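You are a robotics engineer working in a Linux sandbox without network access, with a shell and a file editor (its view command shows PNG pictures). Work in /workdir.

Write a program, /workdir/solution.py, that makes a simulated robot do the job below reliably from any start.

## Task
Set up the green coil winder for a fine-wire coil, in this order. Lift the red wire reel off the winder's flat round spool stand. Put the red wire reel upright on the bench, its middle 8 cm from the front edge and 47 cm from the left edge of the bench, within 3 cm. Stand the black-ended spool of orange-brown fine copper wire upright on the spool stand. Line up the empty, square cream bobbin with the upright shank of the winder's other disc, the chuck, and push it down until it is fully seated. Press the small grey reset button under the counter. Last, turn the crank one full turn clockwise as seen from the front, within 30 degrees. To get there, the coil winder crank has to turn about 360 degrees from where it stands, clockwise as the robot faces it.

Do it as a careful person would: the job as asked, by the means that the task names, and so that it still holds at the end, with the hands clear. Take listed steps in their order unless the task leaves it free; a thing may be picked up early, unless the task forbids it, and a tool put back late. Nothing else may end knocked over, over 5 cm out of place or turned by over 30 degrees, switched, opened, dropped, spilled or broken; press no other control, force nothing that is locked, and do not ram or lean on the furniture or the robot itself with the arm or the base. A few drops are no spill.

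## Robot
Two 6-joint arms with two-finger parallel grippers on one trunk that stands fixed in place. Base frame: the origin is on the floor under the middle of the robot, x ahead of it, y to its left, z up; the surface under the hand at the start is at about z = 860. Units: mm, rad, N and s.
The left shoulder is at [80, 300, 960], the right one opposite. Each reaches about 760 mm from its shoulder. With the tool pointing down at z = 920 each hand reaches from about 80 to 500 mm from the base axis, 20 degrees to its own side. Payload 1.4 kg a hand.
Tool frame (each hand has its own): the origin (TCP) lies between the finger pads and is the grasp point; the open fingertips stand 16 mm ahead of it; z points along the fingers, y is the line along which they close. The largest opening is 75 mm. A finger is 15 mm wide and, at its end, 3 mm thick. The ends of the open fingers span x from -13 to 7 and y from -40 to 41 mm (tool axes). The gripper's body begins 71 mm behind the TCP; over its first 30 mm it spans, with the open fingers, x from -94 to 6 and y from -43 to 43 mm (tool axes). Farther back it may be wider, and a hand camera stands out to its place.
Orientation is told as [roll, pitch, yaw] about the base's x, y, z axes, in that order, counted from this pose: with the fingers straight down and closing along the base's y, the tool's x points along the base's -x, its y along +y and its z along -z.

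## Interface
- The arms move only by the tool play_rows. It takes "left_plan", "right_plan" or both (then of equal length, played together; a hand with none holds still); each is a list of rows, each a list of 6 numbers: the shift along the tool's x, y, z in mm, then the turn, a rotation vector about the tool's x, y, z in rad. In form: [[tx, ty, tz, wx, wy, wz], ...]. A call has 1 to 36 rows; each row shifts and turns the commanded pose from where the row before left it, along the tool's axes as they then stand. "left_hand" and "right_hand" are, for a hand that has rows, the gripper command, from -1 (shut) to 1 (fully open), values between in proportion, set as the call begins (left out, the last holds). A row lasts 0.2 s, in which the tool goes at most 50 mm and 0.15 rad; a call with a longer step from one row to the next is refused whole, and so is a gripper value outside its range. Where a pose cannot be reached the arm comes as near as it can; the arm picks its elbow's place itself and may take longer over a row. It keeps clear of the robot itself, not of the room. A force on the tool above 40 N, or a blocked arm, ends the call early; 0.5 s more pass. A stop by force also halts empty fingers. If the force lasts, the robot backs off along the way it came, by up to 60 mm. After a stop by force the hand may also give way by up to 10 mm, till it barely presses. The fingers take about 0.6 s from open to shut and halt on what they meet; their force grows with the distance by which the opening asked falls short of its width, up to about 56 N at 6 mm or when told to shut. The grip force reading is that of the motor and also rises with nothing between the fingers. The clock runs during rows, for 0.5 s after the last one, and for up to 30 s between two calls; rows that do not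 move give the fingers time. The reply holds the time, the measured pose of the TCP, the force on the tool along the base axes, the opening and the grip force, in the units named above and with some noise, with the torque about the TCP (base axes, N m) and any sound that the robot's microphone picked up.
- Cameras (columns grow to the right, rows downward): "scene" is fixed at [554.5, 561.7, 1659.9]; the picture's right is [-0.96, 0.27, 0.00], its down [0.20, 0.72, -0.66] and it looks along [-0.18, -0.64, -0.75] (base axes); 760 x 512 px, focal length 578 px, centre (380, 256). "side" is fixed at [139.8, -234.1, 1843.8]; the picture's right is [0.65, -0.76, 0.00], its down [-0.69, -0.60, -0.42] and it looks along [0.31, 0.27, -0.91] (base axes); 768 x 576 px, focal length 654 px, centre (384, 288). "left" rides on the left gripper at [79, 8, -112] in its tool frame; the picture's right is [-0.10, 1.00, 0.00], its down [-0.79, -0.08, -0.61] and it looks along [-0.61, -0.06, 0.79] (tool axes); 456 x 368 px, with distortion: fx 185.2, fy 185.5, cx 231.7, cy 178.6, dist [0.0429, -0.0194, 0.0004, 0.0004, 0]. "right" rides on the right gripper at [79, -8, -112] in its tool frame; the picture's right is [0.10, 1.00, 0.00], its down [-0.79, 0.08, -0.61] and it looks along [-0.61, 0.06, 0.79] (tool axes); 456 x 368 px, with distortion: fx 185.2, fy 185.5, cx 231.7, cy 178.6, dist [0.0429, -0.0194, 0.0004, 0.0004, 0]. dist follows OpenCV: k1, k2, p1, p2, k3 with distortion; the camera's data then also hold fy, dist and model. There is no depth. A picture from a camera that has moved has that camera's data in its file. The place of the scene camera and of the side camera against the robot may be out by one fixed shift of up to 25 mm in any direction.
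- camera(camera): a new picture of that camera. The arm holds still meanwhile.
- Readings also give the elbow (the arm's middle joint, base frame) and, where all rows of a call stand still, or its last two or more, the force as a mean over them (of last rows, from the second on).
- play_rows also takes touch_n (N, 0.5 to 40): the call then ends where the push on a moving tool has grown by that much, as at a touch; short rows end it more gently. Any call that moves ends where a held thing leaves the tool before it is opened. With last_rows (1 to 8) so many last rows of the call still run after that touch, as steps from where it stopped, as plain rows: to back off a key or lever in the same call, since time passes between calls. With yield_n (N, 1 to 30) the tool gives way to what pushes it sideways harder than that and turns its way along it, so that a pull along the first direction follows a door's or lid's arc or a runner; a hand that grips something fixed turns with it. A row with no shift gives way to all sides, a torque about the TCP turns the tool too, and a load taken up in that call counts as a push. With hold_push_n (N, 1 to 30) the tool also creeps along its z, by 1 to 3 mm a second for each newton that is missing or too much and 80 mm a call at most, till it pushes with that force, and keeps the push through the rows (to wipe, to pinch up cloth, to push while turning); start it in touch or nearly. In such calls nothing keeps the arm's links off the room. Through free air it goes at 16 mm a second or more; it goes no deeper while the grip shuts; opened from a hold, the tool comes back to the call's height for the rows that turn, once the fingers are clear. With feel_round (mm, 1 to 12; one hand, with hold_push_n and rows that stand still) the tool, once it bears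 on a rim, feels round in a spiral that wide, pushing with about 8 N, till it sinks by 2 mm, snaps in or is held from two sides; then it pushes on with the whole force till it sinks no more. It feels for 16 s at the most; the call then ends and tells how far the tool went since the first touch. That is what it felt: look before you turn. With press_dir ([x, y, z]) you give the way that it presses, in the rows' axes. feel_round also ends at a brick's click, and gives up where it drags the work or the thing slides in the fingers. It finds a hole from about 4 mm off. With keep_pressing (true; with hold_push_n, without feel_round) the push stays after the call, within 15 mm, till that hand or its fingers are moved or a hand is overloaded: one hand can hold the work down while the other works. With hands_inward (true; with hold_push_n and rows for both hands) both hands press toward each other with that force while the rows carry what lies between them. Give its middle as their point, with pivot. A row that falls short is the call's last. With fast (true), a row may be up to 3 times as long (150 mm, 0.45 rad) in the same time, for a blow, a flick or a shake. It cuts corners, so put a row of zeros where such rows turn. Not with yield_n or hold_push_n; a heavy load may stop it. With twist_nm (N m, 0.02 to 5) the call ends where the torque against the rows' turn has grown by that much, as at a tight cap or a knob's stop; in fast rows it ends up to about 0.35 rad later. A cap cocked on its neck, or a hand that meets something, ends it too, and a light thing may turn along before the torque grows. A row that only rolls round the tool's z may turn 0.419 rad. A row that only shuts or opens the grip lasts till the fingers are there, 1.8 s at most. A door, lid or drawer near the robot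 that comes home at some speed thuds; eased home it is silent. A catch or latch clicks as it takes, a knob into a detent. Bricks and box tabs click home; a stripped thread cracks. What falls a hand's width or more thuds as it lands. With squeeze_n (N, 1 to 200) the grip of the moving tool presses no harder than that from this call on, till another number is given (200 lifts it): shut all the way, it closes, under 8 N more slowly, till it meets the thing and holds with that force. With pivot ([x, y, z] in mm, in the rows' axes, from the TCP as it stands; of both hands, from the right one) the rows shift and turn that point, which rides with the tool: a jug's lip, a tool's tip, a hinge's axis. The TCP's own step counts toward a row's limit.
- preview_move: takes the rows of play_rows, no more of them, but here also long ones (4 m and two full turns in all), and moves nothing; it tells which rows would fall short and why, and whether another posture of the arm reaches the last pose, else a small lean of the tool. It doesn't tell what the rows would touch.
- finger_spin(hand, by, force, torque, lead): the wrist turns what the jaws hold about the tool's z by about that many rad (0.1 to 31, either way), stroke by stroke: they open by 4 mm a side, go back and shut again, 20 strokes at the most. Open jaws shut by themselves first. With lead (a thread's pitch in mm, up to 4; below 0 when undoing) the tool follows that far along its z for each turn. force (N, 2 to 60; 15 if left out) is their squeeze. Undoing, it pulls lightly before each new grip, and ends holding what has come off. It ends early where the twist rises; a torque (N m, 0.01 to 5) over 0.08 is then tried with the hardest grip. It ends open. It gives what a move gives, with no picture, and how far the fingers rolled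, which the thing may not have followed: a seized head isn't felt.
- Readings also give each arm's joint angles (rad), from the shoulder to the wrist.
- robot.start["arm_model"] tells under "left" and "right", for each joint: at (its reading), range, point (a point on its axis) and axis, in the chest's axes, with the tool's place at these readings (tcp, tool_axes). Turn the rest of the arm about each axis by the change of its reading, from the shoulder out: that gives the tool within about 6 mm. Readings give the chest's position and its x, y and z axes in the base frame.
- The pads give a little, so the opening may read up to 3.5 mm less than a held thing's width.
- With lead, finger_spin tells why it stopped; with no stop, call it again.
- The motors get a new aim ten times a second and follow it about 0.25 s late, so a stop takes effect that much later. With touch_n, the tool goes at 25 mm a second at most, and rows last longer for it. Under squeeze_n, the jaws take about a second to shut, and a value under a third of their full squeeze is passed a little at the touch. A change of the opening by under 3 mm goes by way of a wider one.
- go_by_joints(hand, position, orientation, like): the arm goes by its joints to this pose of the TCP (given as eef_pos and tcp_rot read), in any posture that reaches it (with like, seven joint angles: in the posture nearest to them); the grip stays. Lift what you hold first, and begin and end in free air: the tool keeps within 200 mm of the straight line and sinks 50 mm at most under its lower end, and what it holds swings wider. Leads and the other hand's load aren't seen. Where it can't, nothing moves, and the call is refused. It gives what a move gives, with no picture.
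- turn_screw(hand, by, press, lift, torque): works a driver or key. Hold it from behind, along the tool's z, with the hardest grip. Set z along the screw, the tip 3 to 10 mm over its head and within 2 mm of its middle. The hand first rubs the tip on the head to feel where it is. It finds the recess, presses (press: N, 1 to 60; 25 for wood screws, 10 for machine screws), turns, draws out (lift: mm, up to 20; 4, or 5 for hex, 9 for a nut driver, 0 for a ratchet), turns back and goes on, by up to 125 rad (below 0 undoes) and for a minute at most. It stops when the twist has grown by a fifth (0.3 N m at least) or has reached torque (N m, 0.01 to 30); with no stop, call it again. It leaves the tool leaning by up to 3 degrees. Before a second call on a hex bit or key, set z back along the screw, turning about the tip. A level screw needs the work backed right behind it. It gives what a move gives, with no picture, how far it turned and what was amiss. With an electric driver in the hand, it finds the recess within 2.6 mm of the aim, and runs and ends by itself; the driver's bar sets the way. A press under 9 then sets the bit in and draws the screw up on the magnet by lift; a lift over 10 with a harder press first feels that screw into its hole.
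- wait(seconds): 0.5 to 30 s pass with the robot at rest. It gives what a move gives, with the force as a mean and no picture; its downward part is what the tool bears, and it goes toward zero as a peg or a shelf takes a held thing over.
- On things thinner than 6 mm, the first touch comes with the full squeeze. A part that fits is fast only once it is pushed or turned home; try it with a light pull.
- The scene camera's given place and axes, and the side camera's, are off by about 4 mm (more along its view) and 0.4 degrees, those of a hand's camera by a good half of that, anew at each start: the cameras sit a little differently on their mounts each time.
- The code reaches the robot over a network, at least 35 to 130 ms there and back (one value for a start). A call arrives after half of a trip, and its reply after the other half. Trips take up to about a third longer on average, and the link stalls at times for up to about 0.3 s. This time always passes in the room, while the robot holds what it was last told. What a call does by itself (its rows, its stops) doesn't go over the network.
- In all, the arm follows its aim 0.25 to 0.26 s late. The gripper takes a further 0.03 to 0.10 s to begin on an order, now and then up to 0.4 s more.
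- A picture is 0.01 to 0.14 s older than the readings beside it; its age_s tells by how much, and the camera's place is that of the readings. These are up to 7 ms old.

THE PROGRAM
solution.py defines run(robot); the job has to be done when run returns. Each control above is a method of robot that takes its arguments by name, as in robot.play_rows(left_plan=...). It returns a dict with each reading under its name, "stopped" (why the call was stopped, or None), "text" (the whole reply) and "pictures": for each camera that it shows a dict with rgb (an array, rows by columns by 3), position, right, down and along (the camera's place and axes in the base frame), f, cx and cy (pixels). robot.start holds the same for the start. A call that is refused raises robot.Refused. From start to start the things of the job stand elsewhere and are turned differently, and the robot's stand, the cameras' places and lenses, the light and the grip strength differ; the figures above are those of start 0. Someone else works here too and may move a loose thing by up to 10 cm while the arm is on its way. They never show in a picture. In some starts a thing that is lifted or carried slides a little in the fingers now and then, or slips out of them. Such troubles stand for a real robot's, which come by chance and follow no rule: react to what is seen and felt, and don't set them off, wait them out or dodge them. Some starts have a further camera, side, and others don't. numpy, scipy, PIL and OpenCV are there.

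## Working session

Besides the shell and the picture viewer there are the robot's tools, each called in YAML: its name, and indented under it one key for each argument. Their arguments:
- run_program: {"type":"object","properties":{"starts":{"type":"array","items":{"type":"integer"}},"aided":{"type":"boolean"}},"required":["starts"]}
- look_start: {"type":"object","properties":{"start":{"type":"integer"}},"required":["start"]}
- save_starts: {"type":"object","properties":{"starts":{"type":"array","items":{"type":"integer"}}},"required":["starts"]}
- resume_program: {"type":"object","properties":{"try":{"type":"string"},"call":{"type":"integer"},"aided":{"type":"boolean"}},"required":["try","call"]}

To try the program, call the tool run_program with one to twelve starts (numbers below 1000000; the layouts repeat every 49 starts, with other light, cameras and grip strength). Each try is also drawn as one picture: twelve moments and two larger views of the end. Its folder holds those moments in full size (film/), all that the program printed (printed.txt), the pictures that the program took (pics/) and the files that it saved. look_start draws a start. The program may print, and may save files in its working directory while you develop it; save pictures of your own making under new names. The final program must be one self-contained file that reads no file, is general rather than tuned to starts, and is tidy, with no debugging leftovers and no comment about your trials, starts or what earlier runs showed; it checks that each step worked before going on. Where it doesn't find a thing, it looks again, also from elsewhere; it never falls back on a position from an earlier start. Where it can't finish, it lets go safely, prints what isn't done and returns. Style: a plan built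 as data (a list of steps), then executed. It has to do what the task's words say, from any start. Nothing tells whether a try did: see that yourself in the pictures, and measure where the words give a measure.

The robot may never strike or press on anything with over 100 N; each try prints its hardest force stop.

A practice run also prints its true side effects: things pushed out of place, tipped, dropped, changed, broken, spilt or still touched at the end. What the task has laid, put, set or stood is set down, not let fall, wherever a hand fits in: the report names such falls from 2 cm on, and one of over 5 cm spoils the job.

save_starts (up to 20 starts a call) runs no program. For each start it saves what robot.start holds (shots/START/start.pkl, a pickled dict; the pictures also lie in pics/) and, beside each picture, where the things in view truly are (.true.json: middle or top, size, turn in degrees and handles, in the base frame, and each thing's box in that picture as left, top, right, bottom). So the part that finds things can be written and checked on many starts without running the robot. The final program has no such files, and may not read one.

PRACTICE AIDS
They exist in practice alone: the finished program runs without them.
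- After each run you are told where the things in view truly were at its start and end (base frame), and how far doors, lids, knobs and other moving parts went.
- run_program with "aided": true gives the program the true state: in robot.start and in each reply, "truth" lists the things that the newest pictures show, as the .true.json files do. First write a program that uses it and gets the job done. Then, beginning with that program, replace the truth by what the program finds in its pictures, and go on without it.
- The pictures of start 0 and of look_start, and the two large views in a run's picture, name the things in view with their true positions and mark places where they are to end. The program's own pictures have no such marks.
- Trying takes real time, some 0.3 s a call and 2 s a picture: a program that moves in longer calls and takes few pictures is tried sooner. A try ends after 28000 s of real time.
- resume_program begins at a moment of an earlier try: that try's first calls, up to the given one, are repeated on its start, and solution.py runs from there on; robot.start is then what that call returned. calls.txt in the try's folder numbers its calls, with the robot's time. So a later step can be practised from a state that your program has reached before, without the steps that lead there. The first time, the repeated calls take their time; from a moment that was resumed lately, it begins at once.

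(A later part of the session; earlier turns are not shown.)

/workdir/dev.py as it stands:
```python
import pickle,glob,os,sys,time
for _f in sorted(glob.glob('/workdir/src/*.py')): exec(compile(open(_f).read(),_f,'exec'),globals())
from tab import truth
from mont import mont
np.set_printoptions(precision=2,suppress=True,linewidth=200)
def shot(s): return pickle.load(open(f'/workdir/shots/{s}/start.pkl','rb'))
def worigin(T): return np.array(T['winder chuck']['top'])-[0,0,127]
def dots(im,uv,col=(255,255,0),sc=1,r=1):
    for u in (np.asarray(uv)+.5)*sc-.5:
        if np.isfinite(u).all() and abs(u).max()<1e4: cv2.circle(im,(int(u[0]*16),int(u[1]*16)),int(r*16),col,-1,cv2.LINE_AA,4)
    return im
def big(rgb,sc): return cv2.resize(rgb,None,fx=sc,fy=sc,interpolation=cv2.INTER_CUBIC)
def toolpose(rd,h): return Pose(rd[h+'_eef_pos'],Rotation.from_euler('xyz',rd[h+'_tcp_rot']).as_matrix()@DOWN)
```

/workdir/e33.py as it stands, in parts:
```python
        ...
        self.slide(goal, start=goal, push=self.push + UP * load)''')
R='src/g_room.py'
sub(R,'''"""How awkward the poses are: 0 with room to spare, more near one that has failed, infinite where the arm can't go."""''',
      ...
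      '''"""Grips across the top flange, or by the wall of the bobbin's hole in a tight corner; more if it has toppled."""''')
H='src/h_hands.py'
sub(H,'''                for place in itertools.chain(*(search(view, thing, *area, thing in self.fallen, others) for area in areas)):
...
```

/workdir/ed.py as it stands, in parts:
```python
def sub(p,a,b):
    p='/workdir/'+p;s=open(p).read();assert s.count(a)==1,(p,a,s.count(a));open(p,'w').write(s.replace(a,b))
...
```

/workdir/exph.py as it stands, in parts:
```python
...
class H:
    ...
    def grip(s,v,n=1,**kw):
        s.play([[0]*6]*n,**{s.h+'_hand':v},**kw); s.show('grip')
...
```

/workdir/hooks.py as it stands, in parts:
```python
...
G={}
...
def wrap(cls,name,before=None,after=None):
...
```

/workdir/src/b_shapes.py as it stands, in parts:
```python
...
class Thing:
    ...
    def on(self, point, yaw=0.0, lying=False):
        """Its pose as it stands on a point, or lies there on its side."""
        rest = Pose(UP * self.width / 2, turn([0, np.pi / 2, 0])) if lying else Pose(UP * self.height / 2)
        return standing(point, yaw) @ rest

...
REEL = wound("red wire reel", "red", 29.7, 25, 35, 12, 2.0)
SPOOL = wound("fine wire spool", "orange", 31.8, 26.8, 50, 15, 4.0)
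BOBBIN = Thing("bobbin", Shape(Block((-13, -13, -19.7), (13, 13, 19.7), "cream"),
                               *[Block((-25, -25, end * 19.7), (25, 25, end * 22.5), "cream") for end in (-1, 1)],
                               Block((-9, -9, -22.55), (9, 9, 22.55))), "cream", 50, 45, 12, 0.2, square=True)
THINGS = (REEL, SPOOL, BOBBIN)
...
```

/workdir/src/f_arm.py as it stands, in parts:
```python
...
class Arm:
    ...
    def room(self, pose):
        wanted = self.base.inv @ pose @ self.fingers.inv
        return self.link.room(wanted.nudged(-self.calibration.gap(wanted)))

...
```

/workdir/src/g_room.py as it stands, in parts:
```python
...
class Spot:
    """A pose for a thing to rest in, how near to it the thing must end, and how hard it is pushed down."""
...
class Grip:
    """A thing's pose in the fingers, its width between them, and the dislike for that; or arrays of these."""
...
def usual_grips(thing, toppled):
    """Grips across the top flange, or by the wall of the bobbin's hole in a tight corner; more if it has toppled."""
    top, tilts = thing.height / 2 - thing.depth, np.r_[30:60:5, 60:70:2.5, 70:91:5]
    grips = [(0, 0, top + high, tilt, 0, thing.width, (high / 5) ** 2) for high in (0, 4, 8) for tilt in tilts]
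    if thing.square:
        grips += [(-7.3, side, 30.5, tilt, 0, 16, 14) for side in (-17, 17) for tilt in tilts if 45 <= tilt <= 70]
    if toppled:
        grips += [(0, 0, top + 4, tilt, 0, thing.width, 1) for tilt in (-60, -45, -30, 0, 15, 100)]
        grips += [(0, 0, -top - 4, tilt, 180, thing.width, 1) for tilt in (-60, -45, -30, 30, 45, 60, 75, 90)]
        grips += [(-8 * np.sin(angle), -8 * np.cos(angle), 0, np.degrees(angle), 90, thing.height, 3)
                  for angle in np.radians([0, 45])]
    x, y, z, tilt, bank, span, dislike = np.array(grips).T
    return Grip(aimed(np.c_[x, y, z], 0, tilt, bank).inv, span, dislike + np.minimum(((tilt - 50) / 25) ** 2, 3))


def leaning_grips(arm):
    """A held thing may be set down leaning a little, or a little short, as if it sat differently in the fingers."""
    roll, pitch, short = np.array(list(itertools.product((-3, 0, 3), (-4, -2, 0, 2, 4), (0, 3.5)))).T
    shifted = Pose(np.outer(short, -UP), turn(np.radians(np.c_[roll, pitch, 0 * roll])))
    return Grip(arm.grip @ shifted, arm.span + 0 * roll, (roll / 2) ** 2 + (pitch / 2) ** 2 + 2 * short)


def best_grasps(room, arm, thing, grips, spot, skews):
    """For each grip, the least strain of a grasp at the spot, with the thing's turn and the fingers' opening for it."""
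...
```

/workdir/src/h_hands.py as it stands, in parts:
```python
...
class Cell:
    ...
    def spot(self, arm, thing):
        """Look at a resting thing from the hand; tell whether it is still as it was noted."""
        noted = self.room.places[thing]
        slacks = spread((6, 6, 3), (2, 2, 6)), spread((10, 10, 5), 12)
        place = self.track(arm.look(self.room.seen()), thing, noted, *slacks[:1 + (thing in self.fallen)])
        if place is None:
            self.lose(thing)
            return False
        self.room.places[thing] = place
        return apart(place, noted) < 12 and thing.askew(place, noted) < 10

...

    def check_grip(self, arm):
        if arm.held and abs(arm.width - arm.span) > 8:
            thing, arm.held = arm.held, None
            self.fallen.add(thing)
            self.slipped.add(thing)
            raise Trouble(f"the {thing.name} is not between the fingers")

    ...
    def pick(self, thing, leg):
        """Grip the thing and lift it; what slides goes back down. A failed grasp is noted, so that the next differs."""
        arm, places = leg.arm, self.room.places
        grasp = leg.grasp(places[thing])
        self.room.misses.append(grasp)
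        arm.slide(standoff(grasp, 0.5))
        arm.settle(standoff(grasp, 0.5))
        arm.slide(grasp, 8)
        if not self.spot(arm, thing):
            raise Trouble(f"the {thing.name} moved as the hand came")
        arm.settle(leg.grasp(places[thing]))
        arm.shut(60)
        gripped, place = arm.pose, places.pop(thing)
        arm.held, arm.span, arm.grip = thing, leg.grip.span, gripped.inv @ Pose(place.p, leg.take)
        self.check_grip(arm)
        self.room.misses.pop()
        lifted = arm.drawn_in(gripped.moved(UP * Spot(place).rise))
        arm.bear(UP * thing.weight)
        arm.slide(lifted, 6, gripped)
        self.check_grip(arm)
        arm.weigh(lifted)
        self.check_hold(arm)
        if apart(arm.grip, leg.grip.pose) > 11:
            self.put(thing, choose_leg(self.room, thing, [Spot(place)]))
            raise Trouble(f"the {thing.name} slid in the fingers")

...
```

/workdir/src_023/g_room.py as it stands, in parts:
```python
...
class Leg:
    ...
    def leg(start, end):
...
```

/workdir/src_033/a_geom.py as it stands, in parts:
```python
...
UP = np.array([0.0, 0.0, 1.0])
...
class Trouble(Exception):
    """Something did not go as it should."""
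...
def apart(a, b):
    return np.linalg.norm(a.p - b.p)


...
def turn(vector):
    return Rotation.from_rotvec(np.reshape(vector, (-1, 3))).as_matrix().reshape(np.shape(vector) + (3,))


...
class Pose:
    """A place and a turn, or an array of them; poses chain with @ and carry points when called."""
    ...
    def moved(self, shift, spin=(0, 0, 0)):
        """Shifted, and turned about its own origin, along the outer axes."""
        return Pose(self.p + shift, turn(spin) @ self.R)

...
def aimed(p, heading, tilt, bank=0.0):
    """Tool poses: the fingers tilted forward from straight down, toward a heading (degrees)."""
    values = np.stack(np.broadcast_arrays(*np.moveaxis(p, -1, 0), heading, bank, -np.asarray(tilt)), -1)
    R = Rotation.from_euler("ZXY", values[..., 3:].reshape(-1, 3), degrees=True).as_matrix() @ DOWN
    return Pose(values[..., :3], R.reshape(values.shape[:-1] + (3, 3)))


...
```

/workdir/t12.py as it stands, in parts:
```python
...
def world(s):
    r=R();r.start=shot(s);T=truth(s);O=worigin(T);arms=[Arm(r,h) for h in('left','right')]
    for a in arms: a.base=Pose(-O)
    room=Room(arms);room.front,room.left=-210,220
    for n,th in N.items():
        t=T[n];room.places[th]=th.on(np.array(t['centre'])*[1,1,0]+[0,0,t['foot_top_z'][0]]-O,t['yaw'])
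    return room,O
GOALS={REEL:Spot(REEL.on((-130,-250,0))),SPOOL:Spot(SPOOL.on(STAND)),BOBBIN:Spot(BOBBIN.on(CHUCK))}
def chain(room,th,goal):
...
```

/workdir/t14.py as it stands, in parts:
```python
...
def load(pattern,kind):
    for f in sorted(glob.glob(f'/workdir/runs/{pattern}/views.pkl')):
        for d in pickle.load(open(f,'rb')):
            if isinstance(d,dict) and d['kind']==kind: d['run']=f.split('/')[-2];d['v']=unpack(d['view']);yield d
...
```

```bash
cd /workdir; cat > t64.py <<'E'
from t12 import *
cases=pickle.load(open('moved.pkl','rb'));T={t.name:t for t in THINGS}
bad=[i for f in ('mv0.pkl','mv1.pkl') for i,c in pickle.load(open(f,'rb')) if c>20 and cases[i][1]=='bobbin']
todo=[cases[i] for i in sorted(bad)]+[(23,'bobbin',np.array([211,129,22.5]),BOBBIN.on((0,0,0),-128).R)]
def mk(poses,span): return Grip(poses.inv,span+np.zeros(len(poses.p)),np.zeros(len(poses.p)))
tl=np.r_[45:60:5,60:70:2.5]
A=mk(aimed(np.array([(-22,0,z) for z in (18,22) for t in tl]),0,np.tile(tl,2)),50)
def rolled(pitches,side=(0,),head=(0,)):
    L=[(y,h,p,r) for y in side for h in head for p in pitches for r in (-90,90)];y,h,p,r=np.array(L,float).T
    return mk(aimed(np.c_[0*y-31,y,0*y+21+16*np.sin(np.radians(p))],h,90-p)@Pose(R=turn(np.outer(np.radians(r),UP))),3)
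B=rolled((8,12,16));C=rolled((8,12,16),head=(-30,-15,0,15,30))
for s,n,p,R_ in todo:
    th=BOBBIN;room,O=world(s);room.places[REEL]=GOALS[REEL].pose;room.places[SPOOL]=GOALS[SPOOL].pose
    room.places[th]=Pose(p,R_);res=[]
    for g,sk in ((A,np.arange(-24,25,8)),(B,np.zeros(1)),(C,np.zeros(1))):
        c=np.array([best_grasps(room,a,th,g,Spot(room.places[th]),sk)[0] for a in room.arms]).min(0)
        res.append(f'{c.min():5.1f}({c.argmin():2d})')
    print(s,p[:2].round(),round(room.places[th].yaw),round(min(np.linalg.norm((p+O-[80,y,960])) for y in(-300,300))),*res,flush=True)
E
python t64.py
```

```text
3 [ 11. 197.] 2 750   inf( 0)   0.1( 5)   0.1(17)
3 [ 22. 151.] 2 742   inf( 0)   3.6( 0)   0.4( 7)
3 [  3. 129.] 2 716   inf( 0)   0.0( 4)   0.0(22)
13 [222. 150.] 172 740   inf( 0)   inf( 0)   0.2(11)
15 [194. 158.] 160 727   inf( 0)   0.1( 4)   0.1(16)
15 [204. 196.] 160 729   inf( 0)   0.1( 4)   0.0(22)
23 [188. 191.] -128 703   5.9(12)   0.7( 3)   0.0(28)
23 [222. 153.] -128 739   inf( 0)   0.6( 3)   0.0(26)
23 [219. 133.] -128 739   inf( 0)   0.6( 3)   0.2(23)
23 [219. 162.] -128 736   inf( 0)   0.6( 3)   0.0(28)
23 [238. 127.] -128 758   inf( 0)   1.3( 1)   0.6(19)
28 [209. 141.] 100 728   inf( 0)   inf( 0)   0.4( 0)
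28 [202. 118.] 100 724  20.7(12)   inf( 0)   2.2(25)
29 [126.  59.] -7 660   inf( 0)   inf( 0)   8.1(25)
30 [173. 128.] 130 689   6.0(12)   1.4( 1)   0.2(28)
30 [192. 185.] 130 706   7.4(12)   2.7( 1)   0.2(29)
32 [126.  64.] -171 659   inf( 0)   inf( 0)   1.1(27)
32 [132.  76.] -171 662   inf( 0)   inf( 0)   1.1(25)
32 [169.  68.] -171 700   inf( 0)   inf( 0)   1.1(25)
36 [185. 127.] 54 726  23.1(12)   0.4( 5)   0.1(22)
36 [197. 108.] 54 742   inf( 0)   0.4( 5)   0.4(17)
36 [153.  32.] 54 728   inf( 0)   inf( 0)  11.3( 6)
36 [123.  17.] 54 703   inf( 0)   inf( 0)   inf( 0)
36 [217. 114.] 54 760   inf( 0)   0.4( 3)   0.4(15)
46 [167.  74.] -37 709   inf( 0)   0.6( 0)   0.6(12)
47 [132.  78.] 10 662   inf( 0)   inf( 0)   1.1(25)
47 [134.  61.] 10 668   inf( 0)   inf( 0)   1.1(27)
47 [136.  71.] 10 668   inf( 0)   inf( 0)   1.0(25)
23 [211. 129.] -128 731   inf( 0)   0.6( 5)   0.3(19)
```

```bash
cd /workdir; cat ed.py; python - <<'E'
from ed import *
sub('src/g_room.py','''    """Grips across the top flange, or by the wall of the bobbin's hole in a tight corner; more if it has toppled."""
''','''    """Grips across the top flange; for a bobbin hard to get at, by its wall or flange's edge; more if toppled."""
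''')
sub('src/g_room.py','''for tilt in tilts if 45 <= tilt <= 70]
''','''for tilt in tilts if 45 <= tilt <= 70]
        for side, angle in itertools.product((-1, 1), np.radians(range(-45, 46, 15))):
            out = 19 + 13 * (np.cos(angle) + abs(np.sin(angle)))
            grips.append((-out * np.sin(angle), -side * out * np.cos(angle), 23.5, np.degrees(angle), 78 * side, 3, 30))
''')
E
cat > t65.py <<'E'
from t12 import *
cases=pickle.load(open('moved.pkl','rb'));T={t.name:t for t in THINGS}
bad=[i for f in ('mv0.pkl','mv1.pkl') for i,c in pickle.load(open(f,'rb')) if c>20 and cases[i][1]=='bobbin']
todo=[cases[i] for i in sorted(bad)]+[(23,'bobbin',np.array([211,129,22.5]),BOBBIN.on((0,0,0),-128).R)]
for s,n,p,R_ in todo[int(sys.argv[1])::2]:
    th=BOBBIN;room,O=world(s);room.places[REEL]=GOALS[REEL].pose;room.places[SPOOL]=GOALS[SPOOL].pose
    room.places[th]=Pose(p,R_);t0=time.time()
    print(s,p[:2].round(),round(room.places[th].yaw),chain(room,th,GOALS[th]),round(time.time()-t0),flush=True)
E
time (OMP_NUM_THREADS=1 python t65.py 0 > o0.txt & OMP_NUM_THREADS=1 python t65.py 1 > o1.txt; wait); sort -n o0.txt o1.txt
```

```text
def sub(p,a,b):
    p='/workdir/'+p;s=open(p).read();assert s.count(a)==1,(p,a,s.count(a));open(p,'w').write(s.replace(a,b))
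def between(p,a,b,new):
    """replace from start of a up to (not including) b; b=None -> end"""
    p='/workdir/'+p;s=open(p).read();assert s.count(a)==1,(p,a,s.count(a));i=s.index(a);j=len(s) if b is None else s.index(b,i+1);open(p,'w').write(s[:i]+new+s[j:])
3 [  3. 129.] 2  l3c13:92/15/-78>90/15/-78@60 l50c3:-0/75/0>-0/75/0 3
3 [ 11. 197.] 2  l3c13:92/15/-78>90/15/-78@90 l50c3:-0/75/0>-0/75/0 3
3 [ 22. 151.] 2  l3c14:-88/15/78>-70/15/78@90 l50c3:20/75/0>-0/75/0 2
13 [222. 150.] 172  l3c14:-98/15/78>-90/15/78@-30 l50c1:-0/55/0>-0/55/0 5
15 [194. 158.] 160  l3c14:-110/30/78>-70/30/78@60 r50c1:20/62/0>-0/63/0 5
15 [204. 196.] 160  l3c14:70/15/-78>70/15/-78@60 l50c1:-20/68/0>-0/68/0 5
23 [188. 191.] -128  l3c14:52/30/-78>20/30/-78@120 l50c1:20/55/0>-0/55/0 5
23 [211. 129.] -128  l3c14:52/15/-78>70/15/-78@-60 l50c1:-20/55/0>-0/55/0 5
23 [219. 133.] -128  l3c15:52/15/-78>70/15/-78@-60 l50c1:-20/55/0>-0/55/0 5
23 [219. 162.] -128  l3c14:52/30/-78>20/30/-78@120 l50c1:20/55/0>-0/55/0 5
23 [222. 153.] -128  l3c14:-128/-15/78>-110/-15/78@30 l50c1:-20/55/0>-0/55/0 5
23 [238. 127.] -128  l3c16:-128/-0/78>-110/0/78@-30 l50c1:-20/55/0>-0/55/0 5
28 [202. 118.] 100  l3c14:-80/45/78>-20/45/78@150 l50c1:-20/55/0>-0/55/0 5
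28 [209. 141.] 100  l3c14:-80/45/78>-20/45/78@150 l50c1:-20/55/0>-0/55/0 6
29 [126.  59.] -7  l3c14:-7/45/-78>0/45/-78@120 l50c1:-0/55/0>-0/55/0 5
30 [173. 128.] 130  l3c14:40/30/-78>20/30/-78@90 l50c1:20/50/0>-0/50/0 4
30 [192. 185.] 130  l3c14:40/45/-78>0/45/-78@60 l50c1:-0/55/0>-0/55/0 5
32 [126.  64.] -171  l3c15:9/30/-78>20/30/-78@120 l50c1:20/55/0>-0/55/0 5
32 [132.  76.] -171  l3c14:9/45/-78>0/45/-78@120 l50c1:-0/55/0>-0/55/0 5
32 [169.  68.] -171  l3c17:9/45/-78>0/45/-78@120 l50c1:-0/55/0>-0/55/0 5
36 [123.  17.] 54  FAIL 4
36 [153.  32.] 54  l3c15:-126/30/78>-70/30/78@30 r50c1:20/62/0>-0/63/0 5
36 [185. 127.] 54  l3c14:54/15/-78>70/15/-78@60 l50c1:-20/68/0>-0/68/0 5
36 [197. 108.] 54  l3c14:-126/-0/78>-110/0/78@30 l50c1:-20/68/0>-0/68/0 5
36 [217. 114.] 54  l3c15:-126/-0/78>-110/0/78@30 l50c1:-20/68/0>-0/68/0 5
46 [167.  74.] -37  l3c15:-127/15/78>-90/15/78@30 l50c1:-0/60/0>-0/60/0 5
47 [132.  78.] 10  l3c14:10/45/-78>0/45/-78@120 l50c1:-0/55/0>-0/55/0 5
47 [134.  61.] 10  l3c14:10/30/-78>20/30/-78@120 l50c1:20/55/0>-0/55/0 5
47 [136.  71.] 10  l3c14:10/30/-78>20/30/-78@120 l50c1:20/55/0>-0/55/0 5
real	1m10.402s
user	2m8.485s
sys	0m1.585s
```

```bash
cd /workdir; python - <<'E'
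from ed import *
sub('src/g_room.py','''def leaning_grips(arm):''','''def flat_to_pads(grip):
    """A thing's pose in the fingers once their tips have turned its nearest face flat against the pads."""
    face, tips = grip.R[:, np.abs(grip.R[1]).argmax()], Pose((0, 0, 12))
    return tips.moved(0, np.cross(face, [0, np.sign(face[1]), 0])) @ tips.inv @ grip


def leaning_grips(arm):''')
sub('src/h_hands.py','''    def check_grip(self, arm):
        if arm.held and abs(arm.width - arm.span) > 8:
''','''    def check_grip(self, arm, shows=True):
        """The opening tells whether a thing is still held; of one held by a thin edge, only its sight does."""
        if arm.held and (abs(arm.width - arm.span) > 8 or (arm.span < 8 and not shows)):
''')
sub('src/h_hands.py','''        if place is None:
            raise Trouble(f"the {arm.held.name} does not show''','''        if place is None:
            self.check_grip(arm, shows=False)
            raise Trouble(f"the {arm.held.name} does not show''')
sub('src/h_hands.py','''thing, leg.grip.span, gripped.inv @ Pose(place.p, leg.take)''','''thing, leg.grip.span, flat_to_pads(gripped.inv @ Pose(place.p, leg.take))''')
sub('src/h_hands.py','''apart(arm.grip, leg.grip.pose) > 11''','''apart(arm.grip, flat_to_pads(leg.grip.pose)) > 11''')
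E
cat > edge.py <<'E'
_ug=usual_grips
def usual_grips(thing,toppled):
    g=_ug(thing,toppled)
    if thing.square and not G.get('edge_done'): g.dislike=g.dislike+100*(g.span>5)
    return g
wrap(Cell,'put',before=lambda c,th,leg:th.square and G.__setitem__('edge_done',1))
E
python build.py hooks.py edge.py; cat lg.sh
```

```text
1820 lines
#!/bin/bash
# short log: lg.sh RUN [regex]
grep -E "${2:-STEP|TROUBLE|LEG|EDGE|seek|track|crank|ZERO|NOTE|CPU}" /workdir/runs/$1/log.txt | sed -E 's/ +/ /g; s/\[ /[/g; s/red wire //; s/fine wire //; s/ t[0-9.]* F/ F/; s/aligned //' | cut -c1-${3:-170}
```

run_program:
  starts: [219,183,194,199]
  aided: true

```text
start 219: the program ran to its end; ended at 435 s after 138 calls; force stops 0; side effects: bobbin1 is still touched; picture: runs/035_start219/film.png
truly, at the start (base frame, mm): insulated wire reel middle [611.0, -35.0, 1001.0], turned 46.0 degrees; fine copper wire spool middle [475.0, 140.0, 885.0], turned 84.0 degrees; winder spool stand top [610.0, -55.0, 984.0], turned -90.0 degrees; coil bobbin middle [744.0, 205.0, 882.0], turned -128.0 degrees; winder chuck top [590.0, 80.0, 987.0], turned -90.0 degrees; coil winder reset button middle [507.0, 85.0, 898.0], slid to -0.0 (shut 0.0, open 3.0); coil winder crank middle [475.0, -40.0, 899.0], turned to -0.0 degrees (shut 0.0, open 360.0); new field coil middle [518.0, -370.0, 876.0], turned -90.0 degrees; winding bench left drawer middle [584.0, -200.0, 743.0], slid to 0.0 (shut 0.0, open 386.0); varnish brush middle [618.0, -480.0, 867.0], turned -170.0 degrees; varnish tin middle [678.0, -370.0, 890.0], turned -90.0 degrees; coil winder spindle middle [590.0, 80.0, 986.0], turned to 0.0 degrees (shut 0.0, open 360.0)
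truly, at the end (base frame, mm): insulated wire reel middle [460.0, -168.0, 877.0], turned 35.0 degrees; fine copper wire spool middle [609.0, -56.0, 1009.0], turned 92.0 degrees; winder spool stand top [610.0, -55.0, 984.0], turned -90.0 degrees; coil bobbin middle [445.0, 183.0, 1210.0], turned -89.0 degrees; winder chuck top [590.0, 80.0, 987.0], turned -90.0 degrees; coil winder reset button middle [507.0, 85.0, 898.0], slid to -0.0 (shut 0.0, open 3.0); coil winder crank middle [475.0, -40.0, 899.0], turned to -0.0 degrees (shut 0.0, open 360.0); coil winder spindle middle [590.0, 80.0, 986.0], turned to 0.0 degrees (shut 0.0, open 360.0); new field coil middle [518.0, -370.0, 876.0], turned -90.0 degrees; varnish brush middle [618.0, -480.0, 867.0], turned -170.0 degrees; varnish tin middle [678.0, -370.0, 890.0], turned -90.0 degrees
truly, parts that move: coil winder reset button slides from 0 (shut) to 3 (open) mm: -0 at the start, -0 to -0 on the way, -0 at the end; coil winder crank turns from 0 (shut) to 360 (open) degrees: -0 at the start, -0 to -0 on the way, -0 at the end; winding bench left drawer slides from 0 (shut) to 386 (open) mm: 0 at the start, 0 to 0 on the way, 0 at the end; coil winder spindle turns from 0 (shut) to 360 (open) degrees: 0 at the start, 0 to 0 on the way, 0 at the end
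Trouble: the bobbin is not between the fingers.
Trouble: the bobbin does not go down into its place.
Trouble: no hand can carry the bobbin to its place.
Trouble: no hand can carry the bobbin to its place.
Trouble: no hand can carry the bobbin to its place.
Trouble: no hand can carry the bobbin to its place.
Trouble: no hand can carry the bobbin to its place.
Trouble: no hand can carry the bobbin to its place.
Trouble: no hand can carry the bobbin to its place.
Trouble: no hand can carry the bobbin to its place.
Trouble: no hand can carry the bobbin to its place.
Trouble: no hand can carry the bobbin to its place.
Trouble: no hand can carry the bobbin to its place.
Not done: seat the bobbin on the chuck; press the reset button; turn the crank one full turn clockwise; take the hands clear and see that all still holds.

start 183: the program ran to its end; ended at 307 s after 152 calls; force stops 0; side effects: none; picture: runs/035_start183/film.png
truly, at the start (base frame, mm): insulated wire reel middle [586.0, -153.0, 1001.0], turned 124.0 degrees; fine copper wire spool middle [456.0, -42.0, 885.0], turned 92.0 degrees; winder spool stand top [610.0, -155.0, 984.0], turned -90.0 degrees; coil bobbin middle [724.0, 48.0, 882.0], turned 54.0 degrees; winder chuck top [590.0, -20.0, 987.0], turned -90.0 degrees; coil winder reset button middle [507.0, -15.0, 898.0], slid to -0.0 (shut 0.0, open 3.0); coil winder crank middle [475.0, -140.0, 899.0], turned to -0.0 degrees (shut 0.0, open 360.0); new field coil middle [529.0, -470.0, 876.0], turned -90.0 degrees; winding bench left drawer middle [584.0, -300.0, 743.0], slid to 0.0 (shut 0.0, open 386.0); varnish tin middle [689.0, -470.0, 890.0], turned -90.0 degrees; coil winder spindle middle [590.0, -20.0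, 986.0], turned to 0.0 degrees (shut 0.0, open 360.0); varnish brush middle [629.0, -580.0, 867.0], turned -170.0 degrees
truly, at the end (base frame, mm): insulated wire reel middle [459.0, -271.0, 877.0], turned 73.0 degrees; fine copper wire spool middle [609.0, -155.0, 1009.0], turned 84.0 degrees; winder spool stand top [610.0, -155.0, 984.0], turned -90.0 degrees; coil bobbin middle [590.0, -18.0, 1009.0], turned 109.0 degrees; winder chuck top [590.0, -20.0, 987.0], turned -72.0 degrees; coil winder reset button middle [507.0, -15.0, 898.0], slid to -0.0 (shut 0.0, open 3.0); coil winder crank middle [475.0, -139.0, 899.0], turned to 362.3 degrees (shut 0.0, open 360.0); new field coil middle [529.0, -470.0, 876.0], turned -90.0 degrees; winding bench left drawer middle [584.0, -300.0, 743.0], slid to 0.0 (shut 0.0, open 386.0)
truly, parts that move: coil winder reset button slides from 0 (shut) to 3 (open) mm: -0 at the start, -0 to 3 on the way, -0 at the end; coil winder crank turns from 0 (shut) to 360 (open) degrees: -0 at the start, -0.1 to 362.3 on the way, 362.3 at the end; winding bench left drawer slides from 0 (shut) to 386 (open) mm: 0 at the start, 0 to 0 on the way, 0 at the end; coil winder spindle turns from 0 (shut) to 360 (open) degrees: 0 at the start, -0.9 to 2898.5 on the way, 2898.5 at the end; blue component cabinet motors six volt drawer slides from 0 (shut) to 125 (open) mm: -0 at the start, -0 to -0 on the way, -0 at the end; blue component cabinet valves drawer slides from 0 (shut) to 125 (open) mm: -0 at the start, -0 to -0 on the way, -0 at the end; blue component cabinet tuners drawer slides from 0 (shut) to 125 (open) mm: 0 at the start, 0 to 0 on the way, 0 at the end
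The winder is set up.

start 194: the program ran to its end; ended at 293 s after 148 calls; force stops 0; side effects: none; picture: runs/035_start194/film.png
truly, at the start (base frame, mm): insulated wire reel middle [607.0, -65.0, 1001.0], turned 16.0 degrees; fine copper wire spool middle [445.0, 257.0, 885.0], turned -160.0 degrees; winder spool stand top [610.0, -55.0, 984.0], turned -90.0 degrees; coil bobbin middle [704.0, 209.0, 882.0], turned 10.0 degrees; winder chuck top [590.0, 80.0, 987.0], turned -90.0 degrees; coil winder reset button middle [507.0, 85.0, 898.0], slid to -0.0 (shut 0.0, open 3.0); coil winder crank middle [475.0, -40.0, 899.0], turned to -0.0 degrees (shut 0.0, open 360.0); new field coil middle [523.0, -370.0, 876.0], turned -90.0 degrees; winding bench left drawer middle [584.0, -200.0, 743.0], slid to 0.0 (shut 0.0, open 386.0); varnish brush middle [623.0, -480.0, 867.0], turned -170.0 degrees; varnish tin middle [683.0, -370.0, 890.0], turned -90.0 degrees; coil winder spindle middle [590.0, 80.0, 986.0], turned to 0.0 degrees (shut 0.0, open 360.0)
truly, at the end (base frame, mm): insulated wire reel middle [462.0, -169.0, 877.0], turned 8.0 degrees; fine copper wire spool middle [609.0, -56.0, 1009.0], turned 177.0 degrees; winder spool stand top [610.0, -55.0, 984.0], turned -90.0 degrees; coil bobbin middle [588.0, 80.0, 1009.0], turned 22.0 degrees; winder chuck top [590.0, 80.0, 987.0], turned -66.0 degrees; coil winder reset button middle [507.0, 85.0, 898.0], slid to -0.0 (shut 0.0, open 3.0); coil winder crank middle [475.0, -38.0, 899.0], turned to 363.0 degrees (shut 0.0, open 360.0); new field coil middle [523.0, -370.0, 876.0], turned -90.0 degrees; varnish brush middle [623.0, -480.0, 867.0], turned -170.0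 degrees; coil winder spindle middle [590.0, 80.0, 986.0], turned to 2904.0 degrees (shut 0.0, open 360.0); varnish tin middle [683.0, -370.0, 890.0], turned -90.0 degrees
truly, parts that move: coil winder reset button slides from 0 (shut) to 3 (open) mm: -0 at the start, -0 to 3 on the way, -0 at the end; coil winder crank turns from 0 (shut) to 360 (open) degrees: -0 at the start, -0 to 363 on the way, 363 at the end; winding bench left drawer slides from 0 (shut) to 386 (open) mm: 0 at the start, 0 to 0 on the way, 0 at the end; coil winder spindle turns from 0 (shut) to 360 (open) degrees: 0 at the start, 0 to 2904 on the way, 2904 at the end
The winder is set up.

start 199: the program ran to its end; ended at 359 s after 170 calls; force stops 0; side effects: none; picture: runs/035_start199/film.png
truly, at the start (base frame, mm): insulated wire reel middle [715.0, 296.0, 1001.0], turned -60.0 degrees; winding bench top [860.0, -350.0, 860.0], turned -90.0 degrees; fine copper wire spool middle [598.0, 501.0, 885.0], turned 108.0 degrees; winder spool stand top [760.0, 295.0, 984.0], turned -90.0 degrees; coil bobbin middle [682.0, 560.0, 882.0], turned 2.0 degrees; winder chuck top [740.0, 430.0, 987.0], turned -90.0 degrees; coil winder reset button middle [657.0, 435.0, 898.0], slid to -0.0 (shut 0.0, open 3.0); coil winder crank middle [625.0, 310.0, 899.0], turned to -0.0 degrees (shut 0.0, open 360.0); varnish brush middle [686.0, -130.0, 867.0], turned -170.0 degrees; new field coil middle [586.0, -20.0, 876.0], turned -90.0 degrees; coil winder spindle middle [740.0, 430.0, 986.0], turned to 0.0 degrees (shut 0.0, open 360.0); winding bench left drawer middle [734.0, 150.0, 743.0], slid to 0.0 (shut 0.0, open 386.0); varnish tin middle [746.0, -20.0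, 890.0], turned -90.0 degrees
truly, at the end (base frame, mm): insulated wire reel middle [604.0, 180.0, 877.0], turned -46.0 degrees; fine copper wire spool middle [758.0, 295.0, 1009.0], turned 115.0 degrees; winder spool stand top [760.0, 295.0, 984.0], turned -90.0 degrees; coil bobbin middle [741.0, 431.0, 1009.0], turned -16.0 degrees; winder chuck top [740.0, 430.0, 987.0], turned -107.0 degrees; coil winder reset button middle [657.0, 435.0, 898.0], slid to -0.0 (shut 0.0, open 3.0); coil winder crank middle [625.0, 309.0, 899.0], turned to 357.9 degrees (shut 0.0, open 360.0)
truly, parts that move: coil winder reset button slides from 0 (shut) to 3 (open) mm: -0 at the start, -0 to 3 on the way, -0 at the end; coil winder crank turns from 0 (shut) to 360 (open) degrees: -0 at the start, -1 to 357.9 on the way, 357.9 at the end; coil winder spindle turns from 0 (shut) to 360 (open) degrees: 0 at the start, -8 to 2863.4 on the way, 2863.4 at the end; winding bench left drawer slides from 0 (shut) to 386 (open) mm: 0 at the start, 0 to 0 on the way, 0 at the end
Trouble: the bobbin is not between the fingers.
The winder is set up.
```

```bash
cd /workdir; sed -n '/STEP seat/,/STEP press/p' runs/035_start219/log.txt | sed -E 's/ +/ /g; s/\[ /[/g; s/ t[0-9.]* F/ F/; s/aligned //' | grep -v "search#" | cut -c1-185 | head -90
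```

```text
STEP seat the bobbin on the chuck
 r go 20 to [-326.7 -422.7 190.1 29.8 45. 0. ] miss [-1. -0.7 -0.2] [0. 0. -0.3] F[0. 3.5 -1.8] w75.0 g0.0 
 l look#25 True fix [0.2 -0.4 0.6] [-0.2 0.2 0.1] doubt 6.2
 r look#26 True fix [-0.4 -1. 0.8] [0.1 -0.2 -0.1] doubt 3.3
 CHUCK 0.4 TRUE -0.0
LEG bobbin left cost 33.1 hand [-9. 33.7 23.5 -0. 15. -78. ] grasp [124.3 138.4 46.1 50.9 18. -78. ] leave [-33.7 -9.3 173. 90.4 15. -78. ] to [0. 0. 149.5] yaw 0.4 lean 0.0
 l open_to 18 F[0.5 0.2 -0.4] w17.6 g0.2
 l go 13 to [-69.6 192.4 114.7 0. 53.2 -52.8] miss [-0.6 0.4 -1. ] [-0. -0.2 0. ] F[-1.3 -0.2 0.3] w17.6 g0.1 
 l look#27 True fix [1.4 9.1 1.3] [0.4 0.7 0.6] doubt 3.1
 l go 8 to [69.3 159.2 72.9 50.9 18. -78. ] miss [-2.3 0.7 -0.8] [-0.1 0.1 -0. ] F[-6. 0.2 2.8] w17.6 g0.0 
 l look#28 False fix [-0.2 1. 0.6] [0.1 -0. 0.1] doubt 6.2
 track bobbin sup 0.60 n 92 like 0.00 [150.6 129.5 21.2] yaw -37.3 lean 0.9 moved [-6.4 3.5 -1.5] TRUE mid [154. 125. 22.] yaw -128.0 tilt 0
 l go 3 to [90.4 152.3 58.1 50.9 18. -78. ] miss [-0.7 0.8 -0.4] [0. -0.1 -0.2] F[-4.8 -0.1 2.5] w17.6 g0.0 
 l go 5 to [117.9 141.9 44.6 50.9 18. -78. ] miss [-0. 1. -1.9] [0. -0.2 -0.2] F[-6.2 0.6 2.2] w17.6 g0.0 
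 l look#29 False fix [-0.4 0.8 0.7] [0. 0. 0.] doubt 7.4
 track bobbin sup 0.60 n 127 like 0.00 [159.8 129.4 16.9] yaw -41.3 lean 5.2 moved [9.2 -0. -4.3] TRUE mid [154. 125. 22.] yaw -128.0 tilt 0
 l go 3 to [127.1 141.9 40.3 50.9 18. -78. ] miss [-0.9 0.6 -1.4] [0.1 -0.2 -0.2] F[-5.9 0.8 2.5] w17.6 g0.2 
 l open_to 0 F[-3.6 -0.2 2.3] w1.8 g50.3
 l go 1 to [129.2 140.6 50. 46.9 22.1 -79.7] miss [-0.1 0. 0.7] [-0.2 -0. 0.1] F[-3.7 0.2 1.5] w1.8 g49.9 
 l go 6 to [129.2 140.6 82. 46.9 22.1 -79.7] miss [-0.5 0. -4.1] [0. 0.4 0.1] F[3. 0.4 -3.6] w1.8 g49.8 
 l go 1 to [129.2 140.6 82. 46.9 22.1 -79.7] miss [-0.4 0. -1. ] [0. 0.2 0.1] F[0.7 0.3 -2.7] w1.8 g49.7 
 l look#30 False fix [-0.5 1.3 0.3] [-0. 0. -0.1] doubt 7.5
 track bobbin sup 0.37 n 84 like 0.00 None TRUE mid [156. 124. 55.] yaw -128.0 tilt 11
TROUBLE the bobbin is not between the fingers
 l go 1 to [128.3 141.9 81.3 47.9 21.1 -79.5] miss [-0. -1.1 -0.4] [-0.1 0.3 -0.1] F[1.7 -0.2 -2.8] w1.8 g49.7 
 l open_to 22 F[0.8 -0.4 -2.7] w22.2 g0.0
 l go 11 to [72.7 162.1 105.9 49.7 19.2 -79.1] miss [-0.6 -0.5 0.4] [0.3 0.1 -0.1] F[4.2 0.8 -1.1] w22.2 g0.1 
 l go 21 to [-324.1 257.3 190.1 -30.2 45. 0. ] miss [1. -0.4 -0.4] [-0.2 0.2 -0. ] F[1.3 -1.6 -1.9] w22.2 g0.1 
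 l look#33 True fix [-0.5 -0.7 0.3] [0.2 -0. -0.3] doubt 5.1
 r look#34 True fix [1. -0.8 2. ] [-0.1 -0.2 0. ] doubt 3.2
 CHUCK 0.2 TRUE -0.0
seek bobbin [127.4 148.6 25. ] yaw -19.1 lean 91.3 TRUE mid [123. 148. 25.] yaw -113.0 tilt 90
LEG bobbin left cost 58.9 hand [0. -0. -14.5 180. 135. 0. ] grasp [113.7 153.5 25.3 -19.7 43.7 8.4] leave [-163.7 12.6 25. -60. 45. 0. ] to [-156.4 0. 25. ] yaw -60.0 lean 90.0
 l open_to 71 F[0.3 0. 0.1] w71.1 g0.1
 l go 13 to [-66.2 194.8 121.4 -23.5 44. 5.6] miss [-0.4 -0.8 0.8] [0. -0.2 -0.1] F[-4.9 1.4 -1.2] w71.1 g0.0 
 l look#37 True fix [1.2 2. 3.3] [0.7 0.5 0.1] doubt 1.9
 l go 8 to [72.6 161.5 83.2 -19.7 43.7 8.4] miss [-1.3 -0.2 1.1] [-0.3 0.1 0.1] F[-5.9 1.2 -0.7] w71.1 g0.1 
 l look#38 True fix [0.1 -0.7 -0.5] [0.1 -0.2 -0. ] doubt 1.7
 track bobbin sup 0.79 n 111 like 0.00 [124. 150.1 24.8] yaw -22.0 lean 92.1 moved [-3.4 1.5 -0.2] TRUE mid [123. 148. 25.] yaw -113.0 tilt 90
 l go 4 to [89.7 158.9 54.1 -19.7 43.7 8.4] miss [0.5 -0.6 -0.1] [-0.1 -0.1 -0. ] F[-7. 1.3 -1.2] w71.1 g0.0 
 l go 5 to [110.3 154.9 25.1 -19.7 43.7 8.4] miss [-0.1 0.8 -0.4] [-0.1 0.2 -0. ] F[-9.4 1.4 -1.4] w71.1 g0.1 
 l look#39 False fix [-0.6 -0.1 -0. ] [0. -0. 0.] doubt 2.5
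 track bobbin sup 0.87 n 154 like 0.00 [123.3 149.5 25.5] yaw -21.7 lean 90.5 moved [-0.7 -0.6 0.7] TRUE mid [123. 148. 25.] yaw -113.0 tilt 90
 l open_to 0 F[-0.6 0.2 0.9] w47.9 g49.9
 l go 1 to [111.8 155.4 25.2 -19.7 43.7 8.3] miss [-0.3 0.1 -0.3] [0. 0.3 -0. ] F[-9.8 1.2 -1.3] w47.9 g49.6 
 l go 6 to [111.8 155.4 57.2 -19.7 43.7 8.3] miss [0.1 -0.1 2.2] [-0.1 -0.1 0. ] F[-9.6 1.4 -1.7] w47.9 g49.7 
 l go 1 to [111.8 155.4 57.2 -19.7 43.7 8.3] miss [-1.3 -0.1 -7.4] [0.1 0.7 0. ] F[1.9 -0.7 1.9] w47.9 g49.9 
 l look#40 False fix [-0.6 0.2 -0.1] [0.1 -0. -0. ] doubt 2.8
 track bobbin sup 0.88 n 112 like 0.00 [123.3 148.8 53.2] yaw 163.2 lean 90.2 moved [1.9 -0.8 3.3] TRUE mid [122. 147. 52.] yaw -114.0 tilt 90
LEG bobbin left cost 2.8 hand [-3.6 -0.5 -14.9 -177.9 132.7 -3.1] grasp [110.3 156.3 50.1 -19.6 43.9 24.2] leave [-163.4 13.2 21.4 -56.9 42.8 2.1] to [-156.4 0. 25. ] yaw -60.0 lean 90.
 l go 19 to [-163.4 13.2 53.4 -56.9 42.8 2.1] miss [-0.8 0.8 -0.7] [0.1 0.3 -0.1] F[-2.1 2.1 -1.5] w49.1 g50.3 
 l look#41 True fix [-1.5 4.8 -2.1] [0.1 0.2 -0.3] doubt 1.6
 track bobbin sup 0.31 n 41 like 0.00 [-159.3 7.2 42.5] yaw 118.9 lean 94.9 moved [-0.5 1.7 -11.6] TRUE mid [-159. 7. 34.] yaw -151.0 tilt 131
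 l look#42 True fix [-0. 0. -0.2] [0. -0. -0.1] doubt 1.3
 track bobbin sup 0.57 n 81 like 0.00 [-165.1 16.6 43.2] yaw 118.8 lean 95.0 moved [-5.8 9.4 0.9] TRUE mid [-159. 7. 34.] yaw -151.0 tilt 131
LEG bobbin left cost 0.3 hand [7. -0.4 -2.9 -177.8 137.2 -3.3] grasp [-165.8 18.8 50.4 -57.3 42.3 1.8] leave [-159.3 120.4 32. 3.3 47.3 2.2] to [-156.4 120. 25. ] yaw 0.0 lean 90.0
 l go 14 to [-159.3 120.4 64. 3.3 47.3 2.2] miss [-1.2 0.2 -2.5] [0.1 0.5 -0.2] F[0.2 2.3 1.8] w49.1 g50.5 
 l look#43 True fix [-0.7 -1.7 0.6] [-0.1 -0. -0.1] doubt 2.0
 track bobbin sup 0.56 n 49 like 0.00 [-157.3 118.5 55. ] yaw 179.7 lean 90.6 moved [1.1 0.1 -0.1] TRUE mid [-147. 118. 46.] yaw -91.0 tilt 127
 l go 8 to [-160.4 120.3 32.1 3.4 47.4 2.2] miss [11.7 -1.7 15.2] [-0.8 -3.3 0.8] F[-0.1 -0.1 5.4] w49.1 g50.3 
 l go 25 to [-160.4 120.3 32.1 3.4 47.4 2.2] miss [12. -5.3 15.7] [-1.3 -3.7 -0.1] F[3.6 -0.9 2.7] w49.1 g50.0 
 l go 1 to [-160.4 120.3 32.1 3.4 47.4 2.2] miss [11.9 -4.3 14.8] [-1.3 -3.7 0. ] F[-0.7 0.7 6.7] w49.1 g49.5 
 l look#44 True fix [-0.2 -0.7 1.2] [-0. -0.1 -0.1] doubt 1.8
 track bobbin sup 0.81 n 116 like 0.00 [-133.4 114.3 33.7] yaw 175.6 lean 122.1 moved [10.8 -0.5 -7.6] TRUE mid [-133. 113. 34.] yaw -91.0 tilt 122
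TROUBLE the bobbin does not go down into its place
 l go 7 to [-148.7 115.3 88.2 3.4 51.1 0.6] miss [-0.5 -0.1 -1.3] [-0.1 0.3 0.1] F[-0.3 -0.6 -2.9] w49.1 g50.0 
 l look#45 True fix [-0.3 -0.4 -0.9] [0.1 0.1 -0.1] doubt 1.6
 track bobbin sup 0.78 n 120 like 0.00 [-134.2 113.6 71.4] yaw 175.3 lean 122.7 moved [0.1 -0.1 -0. ] TRUE mid [-135. 113. 70.] yaw -91.0 tilt 123
TROUBLE no hand can carry the bobbin to its place
 l go 7 to [-149.5 114.7 126. 3.3 50.7 0.7] miss [-0.5 -0.9 -1.2] [-0.1 0.5 -0.1] F[1.1 -0.2 -2.6] w49.1 g49.6 
 l look#46 True fix [-0.4 0.1 0.4] [0.1 0.3 -0.1] doubt 1.5
 track bobbin sup 0.84 n 132 like 0.00 [-135.7 112.6 110.4] yaw 175.1 lean 123.8 moved [-0.3 -0.1 -0. ] TRUE mid [-136. 113. 109.] yaw -91.0 tilt 123
TROUBLE no hand can carry the bobbin to its place
 l go 7 to [-150.4 113.9 165.2 3.1 49.9 0.6] miss [0.5 -0.1 -0.4] [-0.2 0.3 0.2] F[1.1 0.5 -2.4] w49.1 g49.8 
 l look#47 True fix [-0.5 -0.5 0.6] [-0. -0.1 -0.1] doubt 1.5
 track bobbin sup 0.81 n 127 like 0.00 [-135.4 111.9 150.5] yaw 174.7 lean 123.9 moved [0.3 -0.1 0. ] TRUE mid [-137. 112. 149.] yaw -91.0 tilt 124
TROUBLE no hand can carry the bobbin to its place
 l go 7 to [-150.4 113.2 205.4 3.2 49.6 0.5] miss [0.3 -0.9 -0.6] [-0.1 0.1 -0.1] F[-2.2 1.1 -3.2] w48.5 g50.8 
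 l look#48 True fix [-0.1 -0.1 0.6] [0.1 -0. 0. ] doubt 1.5
 track bobbin sup 0.83 n 124 like 0.00 [-134.9 110.8 190.5] yaw 174.2 lean 123.8 moved [0.3 0. 0. ] TRUE mid [-138. 111. 189.] yaw -91.0 tilt 124
TROUBLE no hand can carry the bobbin to its place
 l go 7 to [-150.1 112.2 245.4 3.1 49.5 0.4] miss [-0.7 -1.2 -0.7] [-0.1 -0.1 -0.2] F[-3.1 0.9 -3.6] w48.5 g49.5 
 l look#49 True fix [-0.8 -0.3 0.6] [0. 0. -0.] doubt 1.5
 track bobbin sup 0.78 n 118 like 0.00 [-135.6 109.5 230.4] yaw 173.6 lean 123.4 moved [0.7 0.3 0. ] TRUE mid [-139. 110. 229.] yaw -92.0 tilt 124
TROUBLE no hand can carry the bobbin to its place
 l go 7 to [-151.6 110.7 285.2 2.8 49.6 0.3] miss [-0.6 -1.5 -0.2] [-0.1 -0. -0.2] F[-2.8 1.4 -4.1] w48.5 g50.2 
 l look#50 True fix [-0.9 0.3 0.1] [0. 0. -0.] doubt 1.7
 track bobbin sup 0.75 n 120 like 0.00 [-140.3 108. 270.1] yaw 173.6 lean 125.4 moved [-3.2 -0.3 -0.3] TRUE mid [-141. 108. 269.] yaw -92.0 tilt 124
TROUBLE no hand can carry the bobbin to its place
 l go 7 to [-153.1 109.5 325.2 2.5 49.6 0.3] miss [-0.4 -2.2 0.4] [-0.2 -0. -0.2] F[-2.4 1.5 -4.5] w48.5 g49.8 
```

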